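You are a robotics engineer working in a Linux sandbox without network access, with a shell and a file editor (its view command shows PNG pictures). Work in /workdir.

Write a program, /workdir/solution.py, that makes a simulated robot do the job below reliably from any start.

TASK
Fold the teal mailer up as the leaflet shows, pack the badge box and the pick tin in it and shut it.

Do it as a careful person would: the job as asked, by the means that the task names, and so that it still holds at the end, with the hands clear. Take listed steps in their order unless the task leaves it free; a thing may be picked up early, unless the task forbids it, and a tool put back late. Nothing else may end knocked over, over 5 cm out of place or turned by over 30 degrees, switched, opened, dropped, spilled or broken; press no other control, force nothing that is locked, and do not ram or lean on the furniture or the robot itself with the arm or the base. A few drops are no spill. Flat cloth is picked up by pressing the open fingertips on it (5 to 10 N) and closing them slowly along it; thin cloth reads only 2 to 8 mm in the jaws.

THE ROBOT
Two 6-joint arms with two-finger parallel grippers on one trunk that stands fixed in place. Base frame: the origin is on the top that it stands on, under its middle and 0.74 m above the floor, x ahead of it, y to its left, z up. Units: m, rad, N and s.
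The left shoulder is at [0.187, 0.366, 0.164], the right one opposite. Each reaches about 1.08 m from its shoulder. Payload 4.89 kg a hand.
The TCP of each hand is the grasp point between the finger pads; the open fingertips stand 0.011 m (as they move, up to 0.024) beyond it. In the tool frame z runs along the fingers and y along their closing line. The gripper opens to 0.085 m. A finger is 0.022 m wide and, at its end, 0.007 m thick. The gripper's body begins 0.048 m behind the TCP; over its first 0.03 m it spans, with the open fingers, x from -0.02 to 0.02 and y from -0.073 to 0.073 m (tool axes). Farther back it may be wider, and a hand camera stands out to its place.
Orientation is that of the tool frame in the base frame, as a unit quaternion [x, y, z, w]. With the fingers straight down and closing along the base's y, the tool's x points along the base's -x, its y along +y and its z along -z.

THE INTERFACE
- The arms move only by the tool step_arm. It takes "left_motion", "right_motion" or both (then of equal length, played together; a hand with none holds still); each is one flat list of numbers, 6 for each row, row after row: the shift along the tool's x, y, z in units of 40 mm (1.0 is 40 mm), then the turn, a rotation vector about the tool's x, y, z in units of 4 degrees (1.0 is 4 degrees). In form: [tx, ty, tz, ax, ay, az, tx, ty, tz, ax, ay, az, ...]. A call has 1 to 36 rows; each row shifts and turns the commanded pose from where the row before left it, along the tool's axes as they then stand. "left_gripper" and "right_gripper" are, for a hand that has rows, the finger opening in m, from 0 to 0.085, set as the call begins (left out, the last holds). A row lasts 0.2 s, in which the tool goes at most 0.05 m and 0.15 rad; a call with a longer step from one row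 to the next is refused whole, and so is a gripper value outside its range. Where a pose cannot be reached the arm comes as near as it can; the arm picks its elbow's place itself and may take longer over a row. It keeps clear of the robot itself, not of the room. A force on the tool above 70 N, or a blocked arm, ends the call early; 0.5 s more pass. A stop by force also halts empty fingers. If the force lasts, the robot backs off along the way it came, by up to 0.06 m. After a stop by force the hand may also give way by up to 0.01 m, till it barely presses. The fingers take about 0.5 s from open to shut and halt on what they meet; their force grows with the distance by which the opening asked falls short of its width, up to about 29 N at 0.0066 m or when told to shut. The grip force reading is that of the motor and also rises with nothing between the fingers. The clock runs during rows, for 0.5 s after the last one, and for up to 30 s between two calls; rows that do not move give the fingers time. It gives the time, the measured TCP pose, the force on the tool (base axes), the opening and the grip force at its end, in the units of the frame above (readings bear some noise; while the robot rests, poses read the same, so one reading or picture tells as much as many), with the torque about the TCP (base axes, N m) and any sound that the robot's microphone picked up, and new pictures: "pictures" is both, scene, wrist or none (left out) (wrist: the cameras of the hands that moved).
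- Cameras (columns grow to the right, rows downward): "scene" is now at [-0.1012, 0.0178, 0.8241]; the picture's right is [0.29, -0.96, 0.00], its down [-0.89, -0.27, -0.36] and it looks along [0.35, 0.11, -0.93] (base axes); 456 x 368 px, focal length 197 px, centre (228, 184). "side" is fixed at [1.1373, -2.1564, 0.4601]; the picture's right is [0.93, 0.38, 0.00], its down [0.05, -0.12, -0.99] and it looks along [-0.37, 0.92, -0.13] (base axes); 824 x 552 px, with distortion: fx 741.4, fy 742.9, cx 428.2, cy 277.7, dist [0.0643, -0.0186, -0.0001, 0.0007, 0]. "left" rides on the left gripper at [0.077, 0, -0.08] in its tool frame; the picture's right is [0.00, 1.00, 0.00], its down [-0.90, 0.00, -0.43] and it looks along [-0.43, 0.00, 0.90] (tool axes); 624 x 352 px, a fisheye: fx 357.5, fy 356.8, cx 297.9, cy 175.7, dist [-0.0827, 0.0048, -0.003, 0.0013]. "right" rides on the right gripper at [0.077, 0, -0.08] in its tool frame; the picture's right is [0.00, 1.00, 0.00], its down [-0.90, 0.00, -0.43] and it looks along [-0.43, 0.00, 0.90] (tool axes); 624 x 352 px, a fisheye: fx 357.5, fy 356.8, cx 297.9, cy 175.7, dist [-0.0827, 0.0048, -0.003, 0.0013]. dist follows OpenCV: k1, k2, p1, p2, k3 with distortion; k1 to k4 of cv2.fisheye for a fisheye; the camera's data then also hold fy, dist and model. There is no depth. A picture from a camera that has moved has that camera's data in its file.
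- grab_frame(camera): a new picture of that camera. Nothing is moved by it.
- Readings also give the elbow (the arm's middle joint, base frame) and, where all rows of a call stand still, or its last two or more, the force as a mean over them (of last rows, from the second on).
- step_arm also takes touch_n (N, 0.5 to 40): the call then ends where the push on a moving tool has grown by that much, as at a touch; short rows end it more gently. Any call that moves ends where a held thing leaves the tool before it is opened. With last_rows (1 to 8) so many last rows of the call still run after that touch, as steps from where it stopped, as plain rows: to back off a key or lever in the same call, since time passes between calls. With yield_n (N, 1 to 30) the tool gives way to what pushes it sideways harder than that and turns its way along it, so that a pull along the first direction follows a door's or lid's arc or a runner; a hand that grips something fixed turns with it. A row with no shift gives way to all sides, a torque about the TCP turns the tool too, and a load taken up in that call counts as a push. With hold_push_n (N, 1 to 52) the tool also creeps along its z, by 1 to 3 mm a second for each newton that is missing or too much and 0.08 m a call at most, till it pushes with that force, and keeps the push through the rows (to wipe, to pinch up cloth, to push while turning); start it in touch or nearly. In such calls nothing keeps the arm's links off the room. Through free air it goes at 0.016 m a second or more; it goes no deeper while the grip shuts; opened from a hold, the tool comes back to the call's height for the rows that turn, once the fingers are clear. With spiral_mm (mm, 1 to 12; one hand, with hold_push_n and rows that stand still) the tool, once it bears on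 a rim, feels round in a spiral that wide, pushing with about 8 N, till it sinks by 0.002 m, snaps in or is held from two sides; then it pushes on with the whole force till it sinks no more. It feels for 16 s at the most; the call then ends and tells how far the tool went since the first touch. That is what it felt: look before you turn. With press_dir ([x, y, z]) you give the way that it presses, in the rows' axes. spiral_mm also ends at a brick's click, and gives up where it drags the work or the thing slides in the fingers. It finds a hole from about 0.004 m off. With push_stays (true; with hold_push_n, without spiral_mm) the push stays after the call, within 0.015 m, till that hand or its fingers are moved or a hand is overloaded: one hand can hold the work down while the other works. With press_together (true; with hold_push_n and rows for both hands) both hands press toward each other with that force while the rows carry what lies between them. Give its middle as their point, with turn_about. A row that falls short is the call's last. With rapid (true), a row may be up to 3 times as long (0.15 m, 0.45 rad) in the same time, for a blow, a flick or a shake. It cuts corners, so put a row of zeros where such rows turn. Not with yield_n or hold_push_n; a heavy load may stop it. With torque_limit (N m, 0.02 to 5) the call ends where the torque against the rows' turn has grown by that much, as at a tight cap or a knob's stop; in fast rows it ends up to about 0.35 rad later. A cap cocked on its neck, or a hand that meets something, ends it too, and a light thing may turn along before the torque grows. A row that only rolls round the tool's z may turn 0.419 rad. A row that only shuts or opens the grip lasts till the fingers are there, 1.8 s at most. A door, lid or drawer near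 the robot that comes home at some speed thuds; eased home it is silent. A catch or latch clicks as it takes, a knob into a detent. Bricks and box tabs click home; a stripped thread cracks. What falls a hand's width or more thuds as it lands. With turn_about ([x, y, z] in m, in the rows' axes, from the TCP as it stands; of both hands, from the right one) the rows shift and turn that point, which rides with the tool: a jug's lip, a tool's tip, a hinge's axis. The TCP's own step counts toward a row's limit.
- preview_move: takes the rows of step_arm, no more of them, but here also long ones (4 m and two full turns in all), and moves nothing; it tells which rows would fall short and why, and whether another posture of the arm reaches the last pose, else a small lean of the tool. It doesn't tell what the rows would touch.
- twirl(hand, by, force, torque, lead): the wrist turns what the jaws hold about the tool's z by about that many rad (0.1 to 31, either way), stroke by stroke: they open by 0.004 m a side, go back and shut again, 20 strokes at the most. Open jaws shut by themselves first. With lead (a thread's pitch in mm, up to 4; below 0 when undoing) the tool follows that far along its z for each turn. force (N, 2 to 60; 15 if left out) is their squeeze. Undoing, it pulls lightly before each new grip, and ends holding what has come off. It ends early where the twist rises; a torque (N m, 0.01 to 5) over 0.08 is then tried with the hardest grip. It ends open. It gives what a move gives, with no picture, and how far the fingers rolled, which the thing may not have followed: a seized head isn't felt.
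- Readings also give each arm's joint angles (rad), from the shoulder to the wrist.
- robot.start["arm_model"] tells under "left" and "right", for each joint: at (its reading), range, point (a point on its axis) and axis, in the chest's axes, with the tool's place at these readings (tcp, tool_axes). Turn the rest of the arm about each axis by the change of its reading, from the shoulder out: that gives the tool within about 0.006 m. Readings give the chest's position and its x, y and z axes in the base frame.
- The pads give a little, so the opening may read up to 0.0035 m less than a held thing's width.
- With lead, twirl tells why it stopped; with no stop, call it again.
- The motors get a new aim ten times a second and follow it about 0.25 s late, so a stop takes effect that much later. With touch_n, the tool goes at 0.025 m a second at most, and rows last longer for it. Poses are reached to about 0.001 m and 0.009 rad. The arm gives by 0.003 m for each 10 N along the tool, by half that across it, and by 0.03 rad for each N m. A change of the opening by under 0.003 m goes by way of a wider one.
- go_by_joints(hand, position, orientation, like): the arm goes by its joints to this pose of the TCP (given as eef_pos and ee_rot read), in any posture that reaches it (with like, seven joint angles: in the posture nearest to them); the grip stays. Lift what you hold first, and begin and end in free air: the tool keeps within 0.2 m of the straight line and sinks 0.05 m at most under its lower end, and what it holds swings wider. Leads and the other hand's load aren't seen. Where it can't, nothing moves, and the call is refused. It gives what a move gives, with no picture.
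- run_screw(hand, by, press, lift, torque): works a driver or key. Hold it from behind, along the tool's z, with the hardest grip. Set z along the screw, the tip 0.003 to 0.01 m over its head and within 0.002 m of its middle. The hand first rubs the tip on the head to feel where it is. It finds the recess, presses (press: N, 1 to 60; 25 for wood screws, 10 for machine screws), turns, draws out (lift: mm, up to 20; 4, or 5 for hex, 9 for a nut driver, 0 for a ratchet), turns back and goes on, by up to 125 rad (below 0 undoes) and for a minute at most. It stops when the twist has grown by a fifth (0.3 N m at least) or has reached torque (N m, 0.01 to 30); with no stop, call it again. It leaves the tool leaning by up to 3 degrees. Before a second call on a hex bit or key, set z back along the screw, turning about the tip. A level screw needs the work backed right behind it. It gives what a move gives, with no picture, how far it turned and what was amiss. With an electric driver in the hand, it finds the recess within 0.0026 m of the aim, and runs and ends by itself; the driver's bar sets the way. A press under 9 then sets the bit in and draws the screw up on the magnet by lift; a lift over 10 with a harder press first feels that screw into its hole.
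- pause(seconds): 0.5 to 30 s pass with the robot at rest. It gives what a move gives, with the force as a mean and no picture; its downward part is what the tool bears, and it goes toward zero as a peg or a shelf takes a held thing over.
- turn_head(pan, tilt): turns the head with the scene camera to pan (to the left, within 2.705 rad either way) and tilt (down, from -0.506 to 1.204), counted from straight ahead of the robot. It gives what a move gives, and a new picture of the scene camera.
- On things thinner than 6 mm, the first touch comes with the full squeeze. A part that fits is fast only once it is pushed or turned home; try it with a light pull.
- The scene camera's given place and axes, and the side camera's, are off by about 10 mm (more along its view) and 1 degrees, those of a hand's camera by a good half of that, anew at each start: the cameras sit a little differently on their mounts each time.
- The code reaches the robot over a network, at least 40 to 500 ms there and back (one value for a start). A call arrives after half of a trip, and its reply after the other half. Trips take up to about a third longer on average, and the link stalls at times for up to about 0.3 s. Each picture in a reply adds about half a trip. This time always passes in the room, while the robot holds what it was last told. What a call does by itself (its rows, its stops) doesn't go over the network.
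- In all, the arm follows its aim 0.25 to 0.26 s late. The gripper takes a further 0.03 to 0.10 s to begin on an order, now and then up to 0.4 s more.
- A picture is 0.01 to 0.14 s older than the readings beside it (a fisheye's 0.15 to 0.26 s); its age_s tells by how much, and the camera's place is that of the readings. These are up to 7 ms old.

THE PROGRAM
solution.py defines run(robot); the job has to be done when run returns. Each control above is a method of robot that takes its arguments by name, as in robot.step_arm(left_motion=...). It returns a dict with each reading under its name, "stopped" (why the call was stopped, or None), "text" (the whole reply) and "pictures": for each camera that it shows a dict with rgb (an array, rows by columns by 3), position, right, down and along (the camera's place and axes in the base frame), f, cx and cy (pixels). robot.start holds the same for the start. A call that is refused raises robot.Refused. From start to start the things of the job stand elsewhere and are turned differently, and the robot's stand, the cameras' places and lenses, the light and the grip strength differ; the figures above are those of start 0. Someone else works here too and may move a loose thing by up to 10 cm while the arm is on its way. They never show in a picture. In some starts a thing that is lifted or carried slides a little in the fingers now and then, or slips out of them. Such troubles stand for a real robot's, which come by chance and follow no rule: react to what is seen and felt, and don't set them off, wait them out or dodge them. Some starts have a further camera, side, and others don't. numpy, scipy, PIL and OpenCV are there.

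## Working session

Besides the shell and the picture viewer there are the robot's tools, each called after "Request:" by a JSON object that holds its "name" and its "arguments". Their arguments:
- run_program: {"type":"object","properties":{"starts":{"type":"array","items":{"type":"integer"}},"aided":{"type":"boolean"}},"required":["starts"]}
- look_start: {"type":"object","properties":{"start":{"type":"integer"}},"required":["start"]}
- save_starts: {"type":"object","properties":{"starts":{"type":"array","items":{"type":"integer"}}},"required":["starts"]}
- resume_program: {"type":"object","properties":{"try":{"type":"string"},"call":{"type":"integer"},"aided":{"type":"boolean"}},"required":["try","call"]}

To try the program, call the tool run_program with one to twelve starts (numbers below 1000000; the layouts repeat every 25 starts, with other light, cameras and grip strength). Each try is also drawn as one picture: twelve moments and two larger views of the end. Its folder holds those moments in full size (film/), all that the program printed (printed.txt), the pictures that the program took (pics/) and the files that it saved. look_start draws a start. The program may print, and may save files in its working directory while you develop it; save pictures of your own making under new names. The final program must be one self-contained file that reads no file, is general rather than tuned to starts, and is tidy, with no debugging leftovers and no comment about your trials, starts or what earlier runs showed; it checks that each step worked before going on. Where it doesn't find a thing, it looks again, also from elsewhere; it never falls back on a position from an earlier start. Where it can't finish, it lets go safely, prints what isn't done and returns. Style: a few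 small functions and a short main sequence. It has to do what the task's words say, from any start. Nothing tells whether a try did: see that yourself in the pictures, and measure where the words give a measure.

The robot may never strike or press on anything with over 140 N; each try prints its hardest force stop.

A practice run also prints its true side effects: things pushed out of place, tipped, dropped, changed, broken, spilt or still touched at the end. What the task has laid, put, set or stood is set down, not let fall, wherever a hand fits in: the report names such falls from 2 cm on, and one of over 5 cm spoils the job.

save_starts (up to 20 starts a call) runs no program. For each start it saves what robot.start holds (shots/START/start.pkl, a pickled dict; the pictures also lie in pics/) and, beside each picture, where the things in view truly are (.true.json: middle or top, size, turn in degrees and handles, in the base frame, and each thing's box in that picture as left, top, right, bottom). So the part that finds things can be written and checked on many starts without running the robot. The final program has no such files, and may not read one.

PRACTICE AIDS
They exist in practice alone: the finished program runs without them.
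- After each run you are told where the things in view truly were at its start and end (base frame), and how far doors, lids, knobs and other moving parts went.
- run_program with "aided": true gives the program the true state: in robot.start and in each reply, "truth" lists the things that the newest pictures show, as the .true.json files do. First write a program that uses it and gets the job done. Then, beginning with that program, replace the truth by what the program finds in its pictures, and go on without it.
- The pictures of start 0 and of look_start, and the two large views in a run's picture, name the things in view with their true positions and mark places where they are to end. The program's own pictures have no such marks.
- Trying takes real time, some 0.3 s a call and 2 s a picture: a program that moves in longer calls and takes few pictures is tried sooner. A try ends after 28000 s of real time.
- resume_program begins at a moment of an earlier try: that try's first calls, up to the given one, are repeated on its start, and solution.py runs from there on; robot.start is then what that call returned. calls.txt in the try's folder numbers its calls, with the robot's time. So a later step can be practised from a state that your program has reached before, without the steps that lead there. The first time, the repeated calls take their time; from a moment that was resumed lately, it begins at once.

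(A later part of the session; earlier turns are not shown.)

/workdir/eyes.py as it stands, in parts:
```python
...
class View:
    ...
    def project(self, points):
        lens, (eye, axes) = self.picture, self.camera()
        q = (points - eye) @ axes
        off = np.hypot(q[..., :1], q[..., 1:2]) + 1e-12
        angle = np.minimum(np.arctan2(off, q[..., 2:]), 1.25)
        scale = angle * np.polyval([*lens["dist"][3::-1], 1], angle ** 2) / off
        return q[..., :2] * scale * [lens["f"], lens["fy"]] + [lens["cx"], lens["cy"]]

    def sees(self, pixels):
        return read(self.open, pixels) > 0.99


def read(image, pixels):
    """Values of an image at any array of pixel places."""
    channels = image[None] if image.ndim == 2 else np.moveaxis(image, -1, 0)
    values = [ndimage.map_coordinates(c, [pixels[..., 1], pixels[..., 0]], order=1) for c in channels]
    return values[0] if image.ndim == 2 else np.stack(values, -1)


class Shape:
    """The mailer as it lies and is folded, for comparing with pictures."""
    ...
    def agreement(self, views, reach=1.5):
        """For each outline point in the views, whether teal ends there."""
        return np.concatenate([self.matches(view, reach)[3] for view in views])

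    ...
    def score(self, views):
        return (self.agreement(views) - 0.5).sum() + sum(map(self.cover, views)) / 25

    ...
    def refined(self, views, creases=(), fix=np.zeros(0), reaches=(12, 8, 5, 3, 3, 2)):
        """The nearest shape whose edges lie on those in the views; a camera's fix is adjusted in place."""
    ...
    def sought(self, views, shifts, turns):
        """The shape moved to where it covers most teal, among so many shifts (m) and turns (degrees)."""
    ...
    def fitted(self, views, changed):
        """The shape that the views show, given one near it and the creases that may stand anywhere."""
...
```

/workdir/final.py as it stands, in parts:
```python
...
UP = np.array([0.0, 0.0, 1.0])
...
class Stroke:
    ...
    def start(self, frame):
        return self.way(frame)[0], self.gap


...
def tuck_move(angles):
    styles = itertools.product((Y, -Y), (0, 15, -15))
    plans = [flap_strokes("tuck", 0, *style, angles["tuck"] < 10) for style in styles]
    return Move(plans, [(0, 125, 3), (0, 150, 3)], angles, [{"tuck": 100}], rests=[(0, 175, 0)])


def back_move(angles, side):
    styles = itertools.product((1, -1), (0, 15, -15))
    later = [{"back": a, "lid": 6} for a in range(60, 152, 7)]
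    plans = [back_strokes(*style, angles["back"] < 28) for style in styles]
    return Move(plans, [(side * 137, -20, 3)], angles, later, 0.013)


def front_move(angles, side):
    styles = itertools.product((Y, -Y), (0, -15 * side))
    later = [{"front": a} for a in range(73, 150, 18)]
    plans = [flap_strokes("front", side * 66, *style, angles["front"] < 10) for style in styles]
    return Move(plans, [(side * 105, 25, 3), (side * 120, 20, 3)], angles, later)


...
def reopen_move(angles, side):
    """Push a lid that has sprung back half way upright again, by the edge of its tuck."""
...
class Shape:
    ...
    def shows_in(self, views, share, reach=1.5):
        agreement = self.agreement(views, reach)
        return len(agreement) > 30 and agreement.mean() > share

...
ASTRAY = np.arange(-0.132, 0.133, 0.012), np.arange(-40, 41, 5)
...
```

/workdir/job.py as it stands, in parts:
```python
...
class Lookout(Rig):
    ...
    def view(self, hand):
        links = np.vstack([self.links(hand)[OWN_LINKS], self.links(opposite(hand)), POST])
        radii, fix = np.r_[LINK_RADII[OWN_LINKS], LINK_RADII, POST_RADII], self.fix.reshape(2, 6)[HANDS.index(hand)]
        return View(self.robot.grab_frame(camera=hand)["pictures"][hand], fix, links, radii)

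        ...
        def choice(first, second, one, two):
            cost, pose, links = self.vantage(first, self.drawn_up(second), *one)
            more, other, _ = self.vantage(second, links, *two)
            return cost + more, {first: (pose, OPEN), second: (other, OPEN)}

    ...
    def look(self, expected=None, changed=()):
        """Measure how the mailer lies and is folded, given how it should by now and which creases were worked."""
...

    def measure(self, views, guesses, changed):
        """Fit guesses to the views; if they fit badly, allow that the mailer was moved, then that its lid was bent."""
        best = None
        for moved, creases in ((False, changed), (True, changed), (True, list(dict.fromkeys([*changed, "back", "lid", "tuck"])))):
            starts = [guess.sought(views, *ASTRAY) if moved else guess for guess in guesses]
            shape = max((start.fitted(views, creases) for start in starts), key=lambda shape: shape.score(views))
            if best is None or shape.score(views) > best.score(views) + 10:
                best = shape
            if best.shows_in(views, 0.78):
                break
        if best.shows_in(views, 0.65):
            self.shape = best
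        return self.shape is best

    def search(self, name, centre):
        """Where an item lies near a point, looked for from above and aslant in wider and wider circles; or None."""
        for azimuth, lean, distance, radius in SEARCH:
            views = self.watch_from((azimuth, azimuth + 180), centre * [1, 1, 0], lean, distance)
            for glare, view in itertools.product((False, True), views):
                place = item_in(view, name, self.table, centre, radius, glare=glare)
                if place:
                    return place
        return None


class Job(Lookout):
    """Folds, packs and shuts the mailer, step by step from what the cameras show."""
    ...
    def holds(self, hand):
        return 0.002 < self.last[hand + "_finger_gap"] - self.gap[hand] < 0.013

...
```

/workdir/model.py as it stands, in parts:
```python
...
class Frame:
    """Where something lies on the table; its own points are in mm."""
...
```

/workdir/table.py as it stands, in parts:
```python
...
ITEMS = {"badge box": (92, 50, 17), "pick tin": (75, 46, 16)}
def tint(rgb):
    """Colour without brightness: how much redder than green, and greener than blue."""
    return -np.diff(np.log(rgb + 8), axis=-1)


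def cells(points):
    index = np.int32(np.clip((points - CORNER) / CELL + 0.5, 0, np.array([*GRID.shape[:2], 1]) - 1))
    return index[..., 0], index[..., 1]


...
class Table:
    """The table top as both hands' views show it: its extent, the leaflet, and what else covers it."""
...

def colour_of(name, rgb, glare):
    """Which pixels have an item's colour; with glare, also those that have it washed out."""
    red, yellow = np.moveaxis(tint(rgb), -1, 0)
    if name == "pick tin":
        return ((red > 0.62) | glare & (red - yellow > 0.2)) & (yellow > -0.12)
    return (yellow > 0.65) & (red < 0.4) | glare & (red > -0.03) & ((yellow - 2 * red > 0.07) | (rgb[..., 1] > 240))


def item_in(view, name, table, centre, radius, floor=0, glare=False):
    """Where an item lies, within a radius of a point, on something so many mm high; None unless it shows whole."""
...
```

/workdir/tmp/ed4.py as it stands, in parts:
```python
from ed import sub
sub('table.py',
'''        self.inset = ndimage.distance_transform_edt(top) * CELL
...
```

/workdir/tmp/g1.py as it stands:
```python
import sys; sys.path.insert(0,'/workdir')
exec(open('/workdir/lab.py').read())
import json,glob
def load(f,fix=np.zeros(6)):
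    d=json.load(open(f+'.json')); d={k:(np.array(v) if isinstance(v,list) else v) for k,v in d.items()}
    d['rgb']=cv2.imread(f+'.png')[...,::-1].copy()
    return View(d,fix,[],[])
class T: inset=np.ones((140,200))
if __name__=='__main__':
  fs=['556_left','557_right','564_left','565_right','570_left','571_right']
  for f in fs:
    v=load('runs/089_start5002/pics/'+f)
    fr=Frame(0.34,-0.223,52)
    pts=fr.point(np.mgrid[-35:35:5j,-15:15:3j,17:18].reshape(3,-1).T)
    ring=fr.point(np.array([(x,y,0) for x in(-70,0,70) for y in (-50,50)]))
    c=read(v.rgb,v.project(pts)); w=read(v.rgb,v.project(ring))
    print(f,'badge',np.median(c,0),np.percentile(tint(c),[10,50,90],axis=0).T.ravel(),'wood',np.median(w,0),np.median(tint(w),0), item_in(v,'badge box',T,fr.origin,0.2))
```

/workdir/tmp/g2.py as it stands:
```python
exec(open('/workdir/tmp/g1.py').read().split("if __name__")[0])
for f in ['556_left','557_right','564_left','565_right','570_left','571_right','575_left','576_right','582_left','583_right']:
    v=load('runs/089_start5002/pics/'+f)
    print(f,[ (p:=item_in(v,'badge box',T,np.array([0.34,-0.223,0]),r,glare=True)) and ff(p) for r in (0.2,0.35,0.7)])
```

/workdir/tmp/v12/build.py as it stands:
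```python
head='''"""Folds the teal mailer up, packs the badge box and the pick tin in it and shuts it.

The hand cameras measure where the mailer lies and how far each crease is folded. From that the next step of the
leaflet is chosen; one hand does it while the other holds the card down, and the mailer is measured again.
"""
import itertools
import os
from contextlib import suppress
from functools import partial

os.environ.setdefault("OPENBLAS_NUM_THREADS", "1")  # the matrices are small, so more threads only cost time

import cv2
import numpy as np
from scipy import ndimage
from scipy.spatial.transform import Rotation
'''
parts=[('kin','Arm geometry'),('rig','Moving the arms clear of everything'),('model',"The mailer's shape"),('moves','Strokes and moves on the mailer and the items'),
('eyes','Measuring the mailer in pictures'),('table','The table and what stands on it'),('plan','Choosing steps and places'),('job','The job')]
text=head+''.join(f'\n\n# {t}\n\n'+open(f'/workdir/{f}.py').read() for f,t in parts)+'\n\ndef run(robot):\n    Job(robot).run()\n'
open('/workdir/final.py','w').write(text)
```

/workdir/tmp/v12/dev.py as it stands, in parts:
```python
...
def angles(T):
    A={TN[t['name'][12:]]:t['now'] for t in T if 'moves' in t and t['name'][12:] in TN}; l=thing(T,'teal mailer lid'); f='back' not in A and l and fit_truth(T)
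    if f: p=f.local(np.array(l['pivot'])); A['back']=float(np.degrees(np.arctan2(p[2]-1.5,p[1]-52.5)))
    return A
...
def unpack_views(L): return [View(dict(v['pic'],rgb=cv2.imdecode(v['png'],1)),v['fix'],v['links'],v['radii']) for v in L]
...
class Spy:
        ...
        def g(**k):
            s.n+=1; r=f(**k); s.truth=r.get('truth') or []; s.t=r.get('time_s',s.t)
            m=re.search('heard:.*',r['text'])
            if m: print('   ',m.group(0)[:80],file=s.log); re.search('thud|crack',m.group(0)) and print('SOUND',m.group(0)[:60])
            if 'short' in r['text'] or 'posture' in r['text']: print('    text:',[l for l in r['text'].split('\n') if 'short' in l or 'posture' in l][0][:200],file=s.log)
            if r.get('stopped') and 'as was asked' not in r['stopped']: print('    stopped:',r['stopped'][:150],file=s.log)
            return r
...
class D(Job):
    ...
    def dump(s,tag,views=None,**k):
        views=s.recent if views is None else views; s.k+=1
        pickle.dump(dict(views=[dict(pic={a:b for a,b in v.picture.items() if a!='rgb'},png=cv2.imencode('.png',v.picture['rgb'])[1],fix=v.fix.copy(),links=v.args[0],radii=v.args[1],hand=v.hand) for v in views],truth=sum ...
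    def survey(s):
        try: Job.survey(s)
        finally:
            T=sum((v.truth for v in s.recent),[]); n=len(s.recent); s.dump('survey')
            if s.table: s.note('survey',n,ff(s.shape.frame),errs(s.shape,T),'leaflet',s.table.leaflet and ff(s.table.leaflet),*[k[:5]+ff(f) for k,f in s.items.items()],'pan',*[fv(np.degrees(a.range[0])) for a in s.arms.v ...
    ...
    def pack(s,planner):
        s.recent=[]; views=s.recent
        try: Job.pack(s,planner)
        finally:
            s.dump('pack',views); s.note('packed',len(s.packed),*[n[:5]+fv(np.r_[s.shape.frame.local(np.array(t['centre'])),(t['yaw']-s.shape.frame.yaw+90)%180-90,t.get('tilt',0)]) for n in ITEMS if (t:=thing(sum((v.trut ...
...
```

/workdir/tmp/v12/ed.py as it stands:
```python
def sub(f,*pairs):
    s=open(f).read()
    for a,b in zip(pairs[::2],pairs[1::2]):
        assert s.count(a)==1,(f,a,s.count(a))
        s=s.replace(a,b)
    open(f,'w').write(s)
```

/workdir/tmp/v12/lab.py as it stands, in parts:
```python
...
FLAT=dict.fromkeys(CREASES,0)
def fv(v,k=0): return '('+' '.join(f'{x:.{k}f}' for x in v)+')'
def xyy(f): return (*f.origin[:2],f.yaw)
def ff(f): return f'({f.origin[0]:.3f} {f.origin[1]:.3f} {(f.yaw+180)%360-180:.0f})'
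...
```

```bash
cd /workdir; export OMP_NUM_THREADS=1 OPENBLAS_NUM_THREADS=1; cat > tmp/g3.py <<'E'
exec(open('/workdir/dev.py').read())
t0=time.time(); n=0; extra=0; rng=np.random.default_rng(0)
for run in sorted(glob.glob('runs/088_*'))+sorted(glob.glob('runs/086_*')):
    if time.time()-t0>100: break
    st=sorted(glob.glob(run+'/state*.pkl'))
    if not st: continue
    tb=Table.__new__(Table); tb.__dict__.update(pickle.load(open(st[0],'rb'))['table'])
    fs=glob.glob(run+'/*survey.pkl')+glob.glob(run+'/*pack.pkl')+sorted(glob.glob(run+'/*look.pkl'))[::4]
    for f in fs:
        d=pickle.load(open(f,'rb')); V=unpack_views(d['views'])
        for name in ITEMS:
            ts=[np.array(t['centre']) for t in d['truth'] if t['name']==name]
            if not ts: continue
            for v in V[-4:]:
                c=ts[-1]*[1,1,0]+np.r_[rng.uniform(-.1,.1,2),0]; r=rng.choice([0.25,0.45,0.7]); n+=1
                p=item_in(v,name,tb,c,r,glare=True)
                if p and min(np.linalg.norm((p.origin-t)[:2]) for t in ts)>0.03:
                    q=item_in(v,name,tb,c,r); print(f[5:],name,r,ff(p),'true',fv(ts[-1],3),'strict',q and ff(q))
                extra+=bool(p)
print(n,extra,run)
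E
cat > tmp/g4.py <<'E'
exec(open('/workdir/tmp/g1.py').read().split("if __name__")[0])
P='runs/089_start5003/pics/'; fs=sorted(f[:-4] for f in glob.glob(P+'*.png')); fix=np.zeros(12)
L=lambda f: load(f,fix.reshape(2,6)[int('right' in f)])
print([f[len(P):] for f in fs[:24]])
cal=[L(f) for f in fs[10:18]]
sh=Shape(Frame(0.221,0.157,71),FLAT).refined(cal).refined(cal,fix=fix); print(fix,[round(sh.agreement([v]).mean(),2) for v in cal])
A=FLAT|{'front':87,'back':84,'lid':0,'tuck':12}|{w+' ear'+m:-11 for w in('front','back') for m in'+-'}
sh=Shape(Frame(0.281,0.150,76),A); V=[L(P+f) for f in('204_left','205_right')]; sh=sh.fitted(V,['front']); print(ff(sh.frame),sh.agreement(V).mean())
pickle.dump((fix,xyy(sh.frame),sh.angles),open('tmp/s5003.pkl','wb'))
G=[sh,Shape(sh.frame,sh.angles|{'back ear-':86})]
for pair in (('229_left','230_right'),('235_left','236_right'),('240_left','241_right')):
    V=[L(P+f) for f in pair]
    for cr in (['back ear-'],['back ear-','back','lid','tuck'],['back ear-','back','lid','tuck','wing-','wing+']):
        t=time.time(); s=max((g.sought(V,*ASTRAY).fitted(V,cr) for g in G),key=lambda s:s.score(V))
        print(pair[0],len(cr),ff(s.frame),round(s.agreement(V).mean(),2),round(s.score(V)),{k:round(s.angles[k]) for k in cr},round(time.time()-t,1))
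E
python tmp/g3.py > tmp/g3.out 2>&1 & python tmp/g4.py; wait; tail -20 tmp/g3.out
```

```text
['000_left', '000_right', '000_scene', '000_side', '003_left', '007_left', '012_left', '016_right', '020_right', '025_right', '033_left', '034_right', '040_left', '041_right', '046_left', '047_right', '052_left', '054_right', '060_left', '061_right', '067_left', '068_right', '075_right', '087_left']
[-0.271 -5.819  7.573 -0.678  0.124 -0.041  7.653  1.714 10.26   0.341  0.477 -0.293] [np.float32(0.88), np.float32(0.97), np.float32(1.0), np.float32(0.99), np.float32(0.89), np.float32(0.84), np.float32(0.97), np.float32(0.94)]
(0.282 0.152 76) 0.97402513
229_left 1 (0.244 0.195 111) 0.12 724 {'back ear-': 38} 2.3
229_left 4 (0.244 0.196 111) 0.13 725 {'back ear-': 36, 'back': 85, 'lid': 1, 'tuck': 19} 3.5
229_left 6 (0.244 0.196 111) 0.14 773 {'back ear-': 36, 'back': 85, 'lid': 1, 'tuck': 20, 'wing-': 1, 'wing+': 87} 4.7
235_left 1 (0.292 0.158 74) 0.24 1031 {'back ear-': 92} 2.2
235_left 4 (0.292 0.158 74) 0.24 1032 {'back ear-': 92, 'back': 71, 'lid': -1, 'tuck': 22} 3.7
235_left 6 (0.306 0.156 74) 0.46 1257 {'back ear-': 90, 'back': 71, 'lid': -7, 'tuck': 19, 'wing-': 44, 'wing+': -2} 5.5
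240_left 1 (0.290 0.167 88) 0.14 993 {'back ear-': 90} 2.4
240_left 4 (0.289 0.164 89) 0.16 977 {'back ear-': 88, 'back': 72, 'lid': 18, 'tuck': 2} 3.8
240_left 6 (0.289 0.164 89) 0.17 1015 {'back ear-': 88, 'back': 70, 'lid': 17, 'tuck': 4, 'wing-': 84, 'wing+': 42} 4.8
086_start3103/v0683_44pack.pkl pick tin 0.7 (0.031 0.315 165) true (0.274 0.124 0.028) strict (0.255 0.121 53)
086_start3103/v0631_42pack.pkl pick tin 0.7 (0.030 0.319 163) true (0.061 0.210 0.008) strict None
086_start3103/v0416_27look.pkl pick tin 0.25 (0.043 0.316 173) true (0.210 0.399 0.008) strict (0.212 0.398 9)
086_start3103/v0595_39look.pkl pick tin 0.7 (0.033 0.319 167) true (0.210 0.399 0.008) strict (0.212 0.398 9)
086_start3107/v0269_19look.pkl pick tin 0.25 (0.046 0.326 174) true (0.171 0.342 0.008) strict (0.171 0.342 176)
086_start3107/v0640_42look.pkl badge box 0.7 (0.265 0.463 94) true (0.274 0.103 0.012) strict None
086_start3109/v0031_01survey.pkl badge box 0.45 (-0.274 0.046 18) true (0.203 -0.327 0.009) strict None
086_start3109/v0563_38pack.pkl badge box 0.45 (-0.000 -0.131 123) true (0.233 -0.032 0.012) strict (0.233 -0.031 98)
086_start3109/v0677_46pack.pkl badge box 0.45 (0.030 0.143 90) true (0.188 0.000 0.012) strict None
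086_start3109/v0642_44pack.pkl badge box 0.7 (-0.016 0.299 124) true (0.188 0.000 0.012) strict None
086_start3109/v0074_04look.pkl badge box 0.7 (-0.333 -0.118 5) true (0.203 -0.327 0.009) strict None
086_start3117/v0673_48pack.pkl pick tin 0.7 (-0.326 0.363 73) true (0.116 0.282 0.008) strict None
086_start3117/v0695_50pack.pkl badge box 0.7 (-0.205 0.179 27) true (0.196 0.012 0.012) strict None
086_start3117/v0571_38pack.pkl badge box 0.7 (-0.214 0.167 -180) true (0.225 0.009 0.012) strict None
086_start3118/v0465_32look.pkl badge box 0.45 (0.399 -0.010 80) true (0.196 0.214 0.009) strict None
086_start3119/v0031_01survey.pkl badge box 0.7 (0.664 0.160 151) true (0.287 -0.214 0.009) strict None
086_start3119/v0488_31pack.pkl badge box 0.45 (0.244 -0.214 88) true (0.402 -0.063 0.012) strict (0.401 -0.061 88)
086_start3119/v0205_12look.pkl badge box 0.7 (0.412 0.291 63) true (0.287 -0.214 0.009) strict (0.287 -0.214 129)
086_start3119/v0434_26look.pkl badge box 0.45 (0.272 -0.184 49) true (0.431 -0.049 0.012) strict (0.429 -0.047 97)
1320 579 runs/086_start3124
```

```bash
cd /workdir; export OMP_NUM_THREADS=1 OPENBLAS_NUM_THREADS=1; wc -l tmp/g3.out; python - <<'E'
from ed import sub
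s=open('table.py').read()
s=s[:s.index('def colour_of')]+'''def colours(name, rgb):
    """Which pixels have an item's true colour, and which could have it washed out by glare."""
    red, yellow = np.moveaxis(tint(rgb), -1, 0)
    if name == "pick tin":
        return (red > 0.62) & (yellow > -0.12), (red - yellow > 0.2) & (yellow > -0.12)
    return (yellow > 0.65) & (red < 0.4), (red > -0.03) & ((yellow - 2 * red > 0.07) | (rgb[..., 1] > 240))


def item_in(view, name, table, centre, radius, floor=0, glare=False):
    """Where an item lies, within a radius of a point, on something so many mm high; None unless it shows whole."""
    length, width, height = ITEMS[name]
    step, count = radius / 150, 150
    offsets = np.moveaxis(np.mgrid[-count:count + 1, -count:count + 1, :1], 0, -1)[:, :, 0]
    points = centre * [1, 1, 0] + offsets * step + UP * (floor + 0.7 * height) / 1000
    pixels = view.project(points)
    true, washed = colours(name, read(view.rgb, pixels))
    colour = (true | washed & glare) & (table.inset[cells(points)] > 0)
    labels, _ = ndimage.label(ndimage.binary_closing(colour, iterations=int(0.005 / step) + 1))
    for number in 1 + np.flatnonzero(np.bincount(labels.ravel())[1:] * step ** 2 > 0.4e-6 * length * width):
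        patch = labels == number
        (row, column), size, angle = cv2.minAreaRect(np.float32(np.argwhere(patch)))
        extra = np.sort(size)[::-1] * step * 1000 - [length, width]
        if (extra > -8).all() and (extra < 22).all() and view.sees(pixels[patch]).mean() > 0.7 and true[patch].mean() > 0.03:
            return Frame(*centre[:2] + (np.array([row, column]) - count) * step, angle + 90 * (size[0] < size[1]))
    return None
'''
open('table.py','w').write(s)
E
python build.py; cat > tmp/g5.py <<'E'
exec(open('/workdir/tmp/g1.py').read().split("if __name__")[0])
P='runs/089_start5003/pics/'; fix,fr,A=pickle.load(open('tmp/s5003.pkl','rb'))
L=lambda f: load(f,fix.reshape(2,6)[int('right' in f)])
g=Shape(Frame(*fr),A|{'back ear-':86})
for pair in (('229_left','230_right'),('235_left','236_right'),('240_left','241_right')):
    V=[L(P+f) for f in pair]; cr=['back ear-','lid','tuck','wing-','wing+']
    for b in (70,55):
      s=Shape(g.frame,g.angles|{'back':b})
      for k in range(2):
        t=time.time(); s=s.sought(V,*ASTRAY).fitted(V,cr)
        print(pair[0],b,k,ff(s.frame),round(s.agreement(V).mean(),2),round(s.score(V)),{k:round(s.angles[k]) for k in ['back']+cr},round(time.time()-t,1))
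E
python tmp/g3.py > tmp/g3.out 2>&1 & python tmp/g2.py; python tmp/g5.py; wait; tail -12 tmp/g3.out; wc -l tmp/g3.out
```

```text
31 tmp/g3.out
556_left ['(0.343 -0.216 53)', '(0.343 -0.216 52)', '(0.343 -0.216 52)']
557_right ['(0.334 -0.223 53)', '(0.334 -0.223 53)', '(0.335 -0.223 53)']
564_left ['(0.336 -0.216 52)', '(0.336 -0.216 52)', '(0.336 -0.216 51)']
565_right [None, None, None]
570_left [None, None, None]
571_right [None, None, None]
575_left ['(0.343 -0.216 52)', '(0.343 -0.215 53)', '(0.343 -0.215 52)']
576_right ['(0.334 -0.223 53)', '(0.335 -0.223 52)', '(0.334 -0.224 51)']
582_left ['(0.337 -0.216 52)', '(0.337 -0.216 52)', '(0.337 -0.216 53)']
583_right [None, None, None]
229_left 70 0 (0.322 0.150 74) 0.92 1677 {'back': 56, 'back ear-': 90, 'lid': 1, 'tuck': 12, 'wing-': 42, 'wing+': 1} 2.6
229_left 70 1 (0.321 0.150 74) 0.93 1711 {'back': 56, 'back ear-': 90, 'lid': 1, 'tuck': 13, 'wing-': 42, 'wing+': 2} 2.7
229_left 55 0 (0.321 0.150 74) 0.92 1710 {'back': 56, 'back ear-': 90, 'lid': 1, 'tuck': 11, 'wing-': 42, 'wing+': 2} 2.7
229_left 55 1 (0.321 0.150 74) 0.93 1711 {'back': 56, 'back ear-': 90, 'lid': 1, 'tuck': 12, 'wing-': 42, 'wing+': 2} 2.7
235_left 70 0 (0.321 0.150 74) 0.96 1628 {'back': 56, 'back ear-': 94, 'lid': 0, 'tuck': 13, 'wing-': 43, 'wing+': 3} 2.3
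235_left 70 1 (0.321 0.150 74) 0.96 1631 {'back': 56, 'back ear-': 92, 'lid': 0, 'tuck': 13, 'wing-': 41, 'wing+': 3} 2.6
235_left 55 0 (0.321 0.150 74) 0.96 1633 {'back': 56, 'back ear-': 92, 'lid': 0, 'tuck': 11, 'wing-': 41, 'wing+': 0} 2.6
235_left 55 1 (0.321 0.150 74) 0.96 1631 {'back': 56, 'back ear-': 93, 'lid': 0, 'tuck': 12, 'wing-': 42, 'wing+': 0} 2.6
240_left 70 0 (0.321 0.151 74) 0.91 1768 {'back': 57, 'back ear-': 91, 'lid': -1, 'tuck': 12, 'wing-': 41, 'wing+': 1} 2.6
240_left 70 1 (0.321 0.151 74) 0.91 1768 {'back': 57, 'back ear-': 91, 'lid': -1, 'tuck': 12, 'wing-': 41, 'wing+': 1} 2.7
240_left 55 0 (0.321 0.151 74) 0.91 1768 {'back': 57, 'back ear-': 91, 'lid': -1, 'tuck': 12, 'wing-': 41, 'wing+': 1} 2.7
240_left 55 1 (0.321 0.151 74) 0.91 1768 {'back': 57, 'back ear-': 91, 'lid': -1, 'tuck': 12, 'wing-': 41, 'wing+': 1} 2.6
1320 553 runs/086_start3124
1 tmp/g3.out
```

```bash
cd /workdir; export OMP_NUM_THREADS=1 OPENBLAS_NUM_THREADS=1; python - <<'E'
s=open('job.py').read()
a=s.index('    def measure(self'); b=s.index('    def search(self')
s=s[:a]+'''    def measure(self, views, guesses, changed):
        """Fit guesses to the views; if they fit badly, allow that the mailer was moved, then that it was also bent."""
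        def fit(starts, *more):
            shapes = (start.fitted(views, list(dict.fromkeys([*changed, *more]))) for start in starts)
            return max(shapes, key=lambda shape: shape.score(views))

        moved = lambda shapes: [shape.sought(views, *ASTRAY) for shape in shapes]
        best, lid = fit(guesses), ("back", "lid", "tuck")
        for more in ((), lid):
            if not best.shows_in(views, 0.78):
                shape = fit(moved(guesses), *more)
                best = shape if shape.score(views) > best.score(views) + 10 else best
        if not best.shows_in(views, 0.65):
            leaning = [Shape(guess.frame, guess.angles | {"back": 0.8 * guess.angles["back"]}) for guess in guesses]
            best = fit(moved(leaning), *lid, "wing+", "wing-")
            if not best.shows_in(views, 0.78):
                return False
        self.shape = best
        return True

'''+s[b:]
open('job.py','w').write(s)
E
python build.py; cat > tmp/g6.py <<'E'
exec(open('/workdir/tmp/g1.py').read().split("if __name__")[0])
P='runs/089_start5003/pics/'; fix,fr,A=pickle.load(open('tmp/s5003.pkl','rb'))
L=lambda f: load(f,fix.reshape(2,6)[int('right' in f)])
j=Job.__new__(Job); g=Shape(Frame(*fr),A); j.shape=g; t=time.time()
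print(j.measure([L(P+'229_left'),L(P+'230_right')],[g,Shape(g.frame,A|{'back ear-':86})],['back ear-']),ff(j.shape.frame),{k:round(v) for k,v in j.shape.angles.items() if abs(v)>3},time.time()-t)
j.shape=g; print(j.measure([L(P+'204_left'),L(P+'205_right')],[g],['front']),ff(j.shape.frame))
j.shape=g; print(j.measure([L(P+'204_left'),L(P+'205_right')],[g],()),ff(j.shape.frame))
E
(python tmp/g6.py; sed -i '/^def rim/,+2d' tmp/h1.py; sed -i "/if name=='back ear':/,\$d" tmp/h1.py; cat >> tmp/h1.py <<'E'
print(len(tuck_move(FLAT).holds.poses),len(back_move(FLAT|{'tuck':42},1).holds.poses),len(front_move(A|{'front':0},1).holds.poses),len(reopen_move(E_|{'lid':45,'tuck':70},1).holds.poses))
exec(open('/workdir/tmp/final_089.py').read())
print(len(tuck_move(FLAT).holds.poses),len(back_move(FLAT|{'tuck':42},1).holds.poses),len(front_move(A|{'front':0},1).holds.poses),len(reopen_move(E_|{'lid':45,'tuck':70},1).holds.poses))
E
python tmp/h1.py) & timeout 200 python mock.py 1 6 | tail -12; wait; awk 'length>130' final.py | wc -l
```

```text
True (0.321 0.150 74) {'front': 86, 'back': 56, 'tuck': 11, 'front ear+': -11, 'back ear+': -7, 'front ear-': -9, 'back ear-': 90, 'wing-': 42} 13.492544651031494
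True (0.282 0.151 76)
True (0.282 0.151 76)
back ear 173 min 4.3 hist [  0   0   0   0   0  12  43 118]
front ear 176 min 2.7 hist [  0   0   0   0   3  13  43 117]
back ear2 108 min 3.3 hist [ 0  0  0  0  1 11 30 66]
front ear2 108 min 3.3 hist [ 0  0  0  0  1 11 30 66]
wall1 65 min 0.1 hist [ 0  0  0  3  3  9 14 36]
wall2 63 min 9.5 hist [ 0  0  0  0  0  0  1 62]
wing 86 min 7.8 hist [ 0  0  0  0  0  0  5 81]
bend 66 min 4.4 hist [ 0  0  0  0  0  4  6 56]
shut 11 min 14.7 hist [ 0  0  0  0  0  0  0 11]
354 8 86 18
354 8 86 20
Step: back ear-
Step: front ear-
Step: wall+
Step: wall-
Step: pack
Step: pack
Step: pack
Step: wing+
Step: wing-
Step: bend
Step: shut
6 OK slides 1 robot 769 cpu 28 | (0.266 0.124 79) l16 tuck, l16 back, r28 front, l85 SLIDE(0.308 0.140 67)<16s>, l26 eB+, l16 eF+, r29 eB-, r40 eF-, l16 wall+, r27 wall-, badge:l pack, pick :l(0.330 0.360 172) pack, pick :l pack, l38 wing+, r28 wing-, r26 bend, r6 shut,
0
```

```bash
cd /workdir; cp final.py solution.py; cp final.py tmp/final_091.py; mkdir -p tmp/v13; cp kin.py rig.py model.py moves.py eyes.py table.py plan.py job.py tmp/v13/; python -c "import ast;ast.parse(open('solution.py').read())"
```

```text
(no output)
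```

Request:
{"name": "run_program", "arguments": {"starts": [6000,6001,6002,6003,6004,6006,6008,6013,6016,6017,6021,6023], "aided": false}}

```text
start 6000: the program ran to its end; ended at 1326 s after 659 calls; force stops 0; side effects: none; picture: runs/091_start6000/film.png
truly, at the start (base frame, m): teal mailer middle [0.263, 0.006, 0.002], turned 72.0 degrees; badge box middle [0.111, -0.276, 0.009], turned 151.0 degrees; teal mailer inside top [0.259, 0.007, 0.003], turned 72.0 degrees; pick tin middle [0.192, 0.385, 0.008], turned -56.0 degrees; teal mailer front wall middle [0.34, -0.019, 0.002], turned to -0.0 degrees (shut 90.0, open 0.0); teal mailer left front ear middle [0.307, -0.117, 0.002], turned to -0.0 degrees (shut 90.0, open 0.0); teal mailer right front ear middle [0.371, 0.079, 0.002], turned to -0.0 degrees (shut 90.0, open 0.0)
truly, at the end (base frame, m): teal mailer middle [0.298, 0.116, 0.002], turned 89.0 degrees; badge box middle [0.303, 0.118, 0.012], turned 89.0 degrees; teal mailer inside top [0.294, 0.116, 0.003], turned 89.0 degrees; pick tin middle [0.304, 0.115, 0.028], turned 89.0 degrees; teal mailer left wall top middle [0.297, 0.036, 0.06], turned to 92.4 degrees (shut 90.0, open 0.0); teal mailer right wall top middle [0.299, 0.196, 0.06], turned to 93.3 degrees (shut 90.0, open 0.0); teal mailer left front ear middle [0.328, 0.036, 0.031], turned to 89.4 degrees (shut 90.0, open 0.0); teal mailer right front ear middle [0.33, 0.196, 0.031], turned to 89.4 degrees (shut 90.0, open 0.0); teal mailer left lid wing middle [0.296, 0.047, 0.037], turned to 96.4 degrees (shut 90.0, open 0.0); teal mailer left outer wall middle [0.297, 0.033, 0.031], turned to 89.5 degrees (shut 90.0, open 0.0); teal mailer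 right lid wing middle [0.298, 0.185, 0.037], turned to 98.6 degrees (shut 90.0, open 0.0); teal mailer left inner wall middle [0.297, 0.04, 0.031], turned to 86.9 degrees (shut 90.0, open 0.0); teal mailer right outer wall middle [0.299, 0.2, 0.031], turned to 89.5 degrees (shut 90.0, open 0.0); teal mailer lid middle [0.297, 0.116, 0.058], turned to 91.3 degrees (shut 90.0, open 0.0); teal mailer front wall middle [0.352, 0.115, 0.031], turned to 85.5 degrees (shut 90.0, open 0.0); teal mailer right inner wall middle [0.299, 0.192, 0.031], turned to 86.0 degrees (shut 90.0, open 0.0)
truly, parts that move: teal mailer front wall turns from 90 (shut) to 0 (open) degrees: -0 at the start, -0 to 148 on the way, 85.5 at the end; teal mailer left front ear turns from 90 (shut) to 0 (open) degrees: -0 at the start, -26.7 to 163.9 on the way, 89.4 at the end; teal mailer right front ear turns from 90 (shut) to 0 (open) degrees: -0 at the start, -26.7 to 164.6 on the way, 89.4 at the end; teal mailer right wall top turns from 90 (shut) to 0 (open) degrees: 0 at the start, 0 to 94.2 on the way, 93.3 at the end; teal mailer right outer wall turns from 90 (shut) to 0 (open) degrees: -0 at the start, -0.2 to 90.4 on the way, 89.5 at the end; teal mailer right inner wall turns from 90 (shut) to 0 (open) degrees: 0 at the start, 0 to 110.6 on the way, 86 at the end; teal mailer right back ear turns from 90 (shut) to 0 (open) degrees: 0 at the start, -28.5 to 154.3 on the way, 89.5 at the end; teal mailer back wall turns from 90 (shut) to 0 (open) degrees: -0 at the start, -0.2 to 148.6 on the way, 91.3 at the end
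Step: slide
Step: tuck
Step: back
Step: front
Step: back ear+
Step: front ear+
Step: slide
Step: back ear-
Step: front ear-
Step: front ear-
Step: slide
Step: wall+
Step: wall-
Step: drag
Step: pack
Step: pack
Step: pack
Step: wing+
Step: wing-
Step: bend
Step: shut
The mailer is folded, packed and shut.

start 6001: the program ran to its end; ended at 1404 s after 689 calls; force stops 0; side effects: none; picture: runs/091_start6001/film.png
truly, at the start (base frame, m): teal mailer middle [0.214, 0.048, 0.002], turned 105.0 degrees; badge box middle [0.108, -0.251, 0.009], turned 53.0 degrees; teal mailer inside top [0.21, 0.047, 0.003], turned 105.0 degrees; pick tin middle [0.208, 0.393, 0.008], turned -4.0 degrees; teal mailer left front ear middle [0.319, -0.029, 0.002], turned to -0.0 degrees (shut 90.0, open 0.0); teal mailer left inner wall middle [0.261, -0.123, 0.002], turned to 0.0 degrees (shut 90.0, open 0.0); teal mailer left wall top middle [0.253, -0.092, 0.002], turned to 0.0 degrees (shut 90.0, open 0.0); teal mailer front wall middle [0.292, 0.07, 0.002], turned to 0.0 degrees (shut 90.0, open 0.0); teal mailer left outer wall middle [0.244, -0.061, 0.002], turned to -0.0 degrees (shut 90.0, open 0.0)
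truly, at the end (base frame, m): teal mailer middle [0.28, 0.066, 0.002], turned 89.0 degrees; badge box middle [0.289, 0.067, 0.012], turned 89.0 degrees; teal mailer inside top [0.276, 0.066, 0.003], turned 89.0 degrees; pick tin middle [0.287, 0.065, 0.028], turned 89.0 degrees; teal mailer left wall top middle [0.278, -0.014, 0.06], turned to 93.8 degrees (shut 90.0, open 0.0); teal mailer right wall top middle [0.282, 0.147, 0.06], turned to 93.0 degrees (shut 90.0, open 0.0); teal mailer left front ear middle [0.31, -0.014, 0.031], turned to 89.4 degrees (shut 90.0, open 0.0); teal mailer right front ear middle [0.313, 0.146, 0.031], turned to 89.4 degrees (shut 90.0, open 0.0); teal mailer left lid wing middle [0.278, -0.005, 0.037], turned to 92.7 degrees (shut 90.0, open 0.0); teal mailer right lid wing middle [0.281, 0.136, 0.037], turned to 97.0 degrees (shut 90.0, open 0.0); teal mailer left outer wall middle [0.278, -0.017, 0.031], turned to 89.5 degrees (shut 90.0, open 0.0); teal mailer right outer wall middle [0.282, 0.15, 0.031], turned to 89.5 degrees (shut 90.0, open 0.0); teal mailer left inner wall middle [0.278, -0.01, 0.031], turned to 85.5 degrees (shut 90.0, open 0.0); teal mailer right inner wall middle [0.282, 0.143, 0.031], turned to 86.3 degrees (shut 90.0, open 0.0); teal mailer lid middle [0.28, 0.066, 0.058], turned to 91.3 degrees (shut 90.0, open 0.0); teal mailer front wall middle [0.334, 0.065, 0.031], turned to 86.5 degrees (shut 90.0, open 0.0)
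truly, parts that move: teal mailer left front ear turns from 90 (shut) to 0 (open) degrees: -0 at the start, -27.8 to 166 on the way, 89.4 at the end; teal mailer left inner wall turns from 90 (shut) to 0 (open) degrees: 0 at the start, 0 to 107.7 on the way, 85.5 at the end; teal mailer left wall top turns from 90 (shut) to 0 (open) degrees: 0 at the start, -0.2 to 94.9 on the way, 93.8 at the end; teal mailer front wall turns from 90 (shut) to 0 (open) degrees: 0 at the start, -0.2 to 148.6 on the way, 86.5 at the end; teal mailer left outer wall turns from 90 (shut) to 0 (open) degrees: -0 at the start, -0.2 to 90.5 on the way, 89.5 at the end; teal mailer right front ear turns from 90 (shut) to 0 (open) degrees: -0 at the start, -27.8 to 161.9 on the way, 89.4 at the end; teal mailer right outer wall turns from 90 (shut) to 0 (open) degrees: -0 at the start, -0.2 to 90.4 on the way, 89.5 at the end; teal mailer right wall top turns from 90 (shut) to 0 (open) degrees: 0 at the start, -0.3 to 94.9 on the way, 93 at the end
Step: slide
Step: tuck
Step: back
Step: front
Step: back ear+
Step: front ear+
Step: slide
Step: back ear-
Step: front ear-
Step: wall-
Step: wall-
Step: slide
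Step: wall+
Step: wall+
Step: pack
Step: pack
Step: pack
Step: wing+
Step: wing-
Step: bend
Step: shut
The mailer is folded, packed and shut.

start 6002: the program ran to its end; ended at 1235 s after 596 calls; force stops 0; side effects: none; picture: runs/091_start6002/film.png
truly, at the start (base frame, m): teal mailer middle [0.337, 0.056, 0.002], turned 78.0 degrees; badge box middle [0.228, -0.35, 0.009], turned 106.0 degrees; teal mailer inside top [0.333, 0.056, 0.003], turned 78.0 degrees; pick tin middle [0.235, 0.315, 0.008], turned 58.0 degrees; teal mailer left front ear middle [0.394, -0.062, 0.002], turned to -0.0 degrees (shut 90.0, open 0.0); teal mailer front wall middle [0.417, 0.038, 0.002], turned to 0.0 degrees (shut 90.0, open 0.0); teal mailer left inner wall middle [0.3, -0.119, 0.002], turned to 0.0 degrees (shut 90.0, open 0.0); teal mailer left wall top middle [0.307, -0.087, 0.002], turned to 0.0 degrees (shut 90.0, open 0.0); teal mailer left outer wall middle [0.313, -0.055, 0.002], turned to -0.0 degrees (shut 90.0, open 0.0); teal mailer right inner wall middle [0.374, 0.23, 0.002], turned to 0.0 degrees (shut 90.0, open 0.0); teal mailer right front ear middle [0.437, 0.139, 0.002], turned to -0.0 degrees (shut 90.0, open 0.0); teal mailer right wall top middle [0.368, 0.198, 0.002], turned to 0.0 degrees (shut 90.0, open 0.0); teal mailer left back ear middle [0.237, -0.028, 0.002], turned to 0.0 degrees (shut 90.0, open 0.0); teal mailer right outer wall middle [0.361, 0.166, 0.002], turned to -0.0 degrees (shut 90.0, open 0.0)
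truly, at the end (base frame, m): teal mailer middle [0.358, 0.063, 0.002], turned 93.0 degrees; badge box middle [0.363, 0.065, 0.012], turned -87.0 degrees; teal mailer inside top [0.354, 0.062, 0.003], turned 93.0 degrees; pick tin middle [0.364, 0.066, 0.028], turned -87.0 degrees; teal mailer left wall top middle [0.363, -0.017, 0.06], turned to 93.3 degrees (shut 90.0, open 0.0); teal mailer right wall top middle [0.353, 0.143, 0.06], turned to 93.6 degrees (shut 90.0, open 0.0); teal mailer left front ear middle [0.394, -0.015, 0.031], turned to 89.4 degrees (shut 90.0, open 0.0); teal mailer right front ear middle [0.384, 0.145, 0.031], turned to 89.4 degrees (shut 90.0, open 0.0); teal mailer left lid wing middle [0.361, -0.007, 0.037], turned to 95.8 degrees (shut 90.0, open 0.0); teal mailer right lid wing middle [0.353, 0.131, 0.037], turned to 98.2 degrees (shut 90.0, open 0.0); teal mailer left outer wall middle [0.363, -0.021, 0.031], turned to 89.5 degrees (shut 90.0, open 0.0); teal mailer right outer wall middle [0.353, 0.146, 0.031], turned to 89.5 degrees (shut 90.0, open 0.0); teal mailer left inner wall middle [0.362, -0.014, 0.031], turned to 86.0 degrees (shut 90.0, open 0.0); teal mailer right inner wall middle [0.353, 0.139, 0.031], turned to 85.7 degrees (shut 90.0, open 0.0); teal mailer lid middle [0.358, 0.063, 0.058], turned to 91.3 degrees (shut 90.0, open 0.0); teal mailer front wall middle [0.412, 0.066, 0.031], turned to 86.3 degrees (shut 90.0, open 0.0)
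truly, parts that move: teal mailer left front ear turns from 90 (shut) to 0 (open) degrees: -0 at the start, -28.3 to 163.1 on the way, 89.4 at the end; teal mailer front wall turns from 90 (shut) to 0 (open) degrees: 0 at the start, 0 to 148.8 on the way, 86.3 at the end; teal mailer left inner wall turns from 90 (shut) to 0 (open) degrees: 0 at the start, 0 to 109.7 on the way, 86 at the end; teal mailer left wall top turns from 90 (shut) to 0 (open) degrees: 0 at the start, -1.4 to 94.9 on the way, 93.3 at the end; teal mailer left outer wall turns from 90 (shut) to 0 (open) degrees: -0 at the start, -1.1 to 90.4 on the way, 89.5 at the end; teal mailer right inner wall turns from 90 (shut) to 0 (open) degrees: 0 at the start, 0 to 109.4 on the way, 85.7 at the end; teal mailer right front ear turns from 90 (shut) to 0 (open) degrees: -0 at the start, -28.3 to 166.5 on the way, 89.4 at the end; teal mailer right wall top turns from 90 (shut) to 0 (open) degrees: 0 at the start, -0.1 to 94.1 on the way, 93.6 at the end
Step: tuck
Breaking off: the left hand stopped: stopped in row 7 (left hand): the force on the tool changed by as much as was asked; the commanded pose now lies on the row's line, as far along as the tool got
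Step: tuck
Step: back
Step: front
Step: back ear+
Step: front ear+
Step: slide
Step: back ear-
Step: front ear-
Step: wall+
Step: wall-
Step: pack
Step: pack
Step: pack
Step: wing+
Step: wing-
Step: bend
Step: shut
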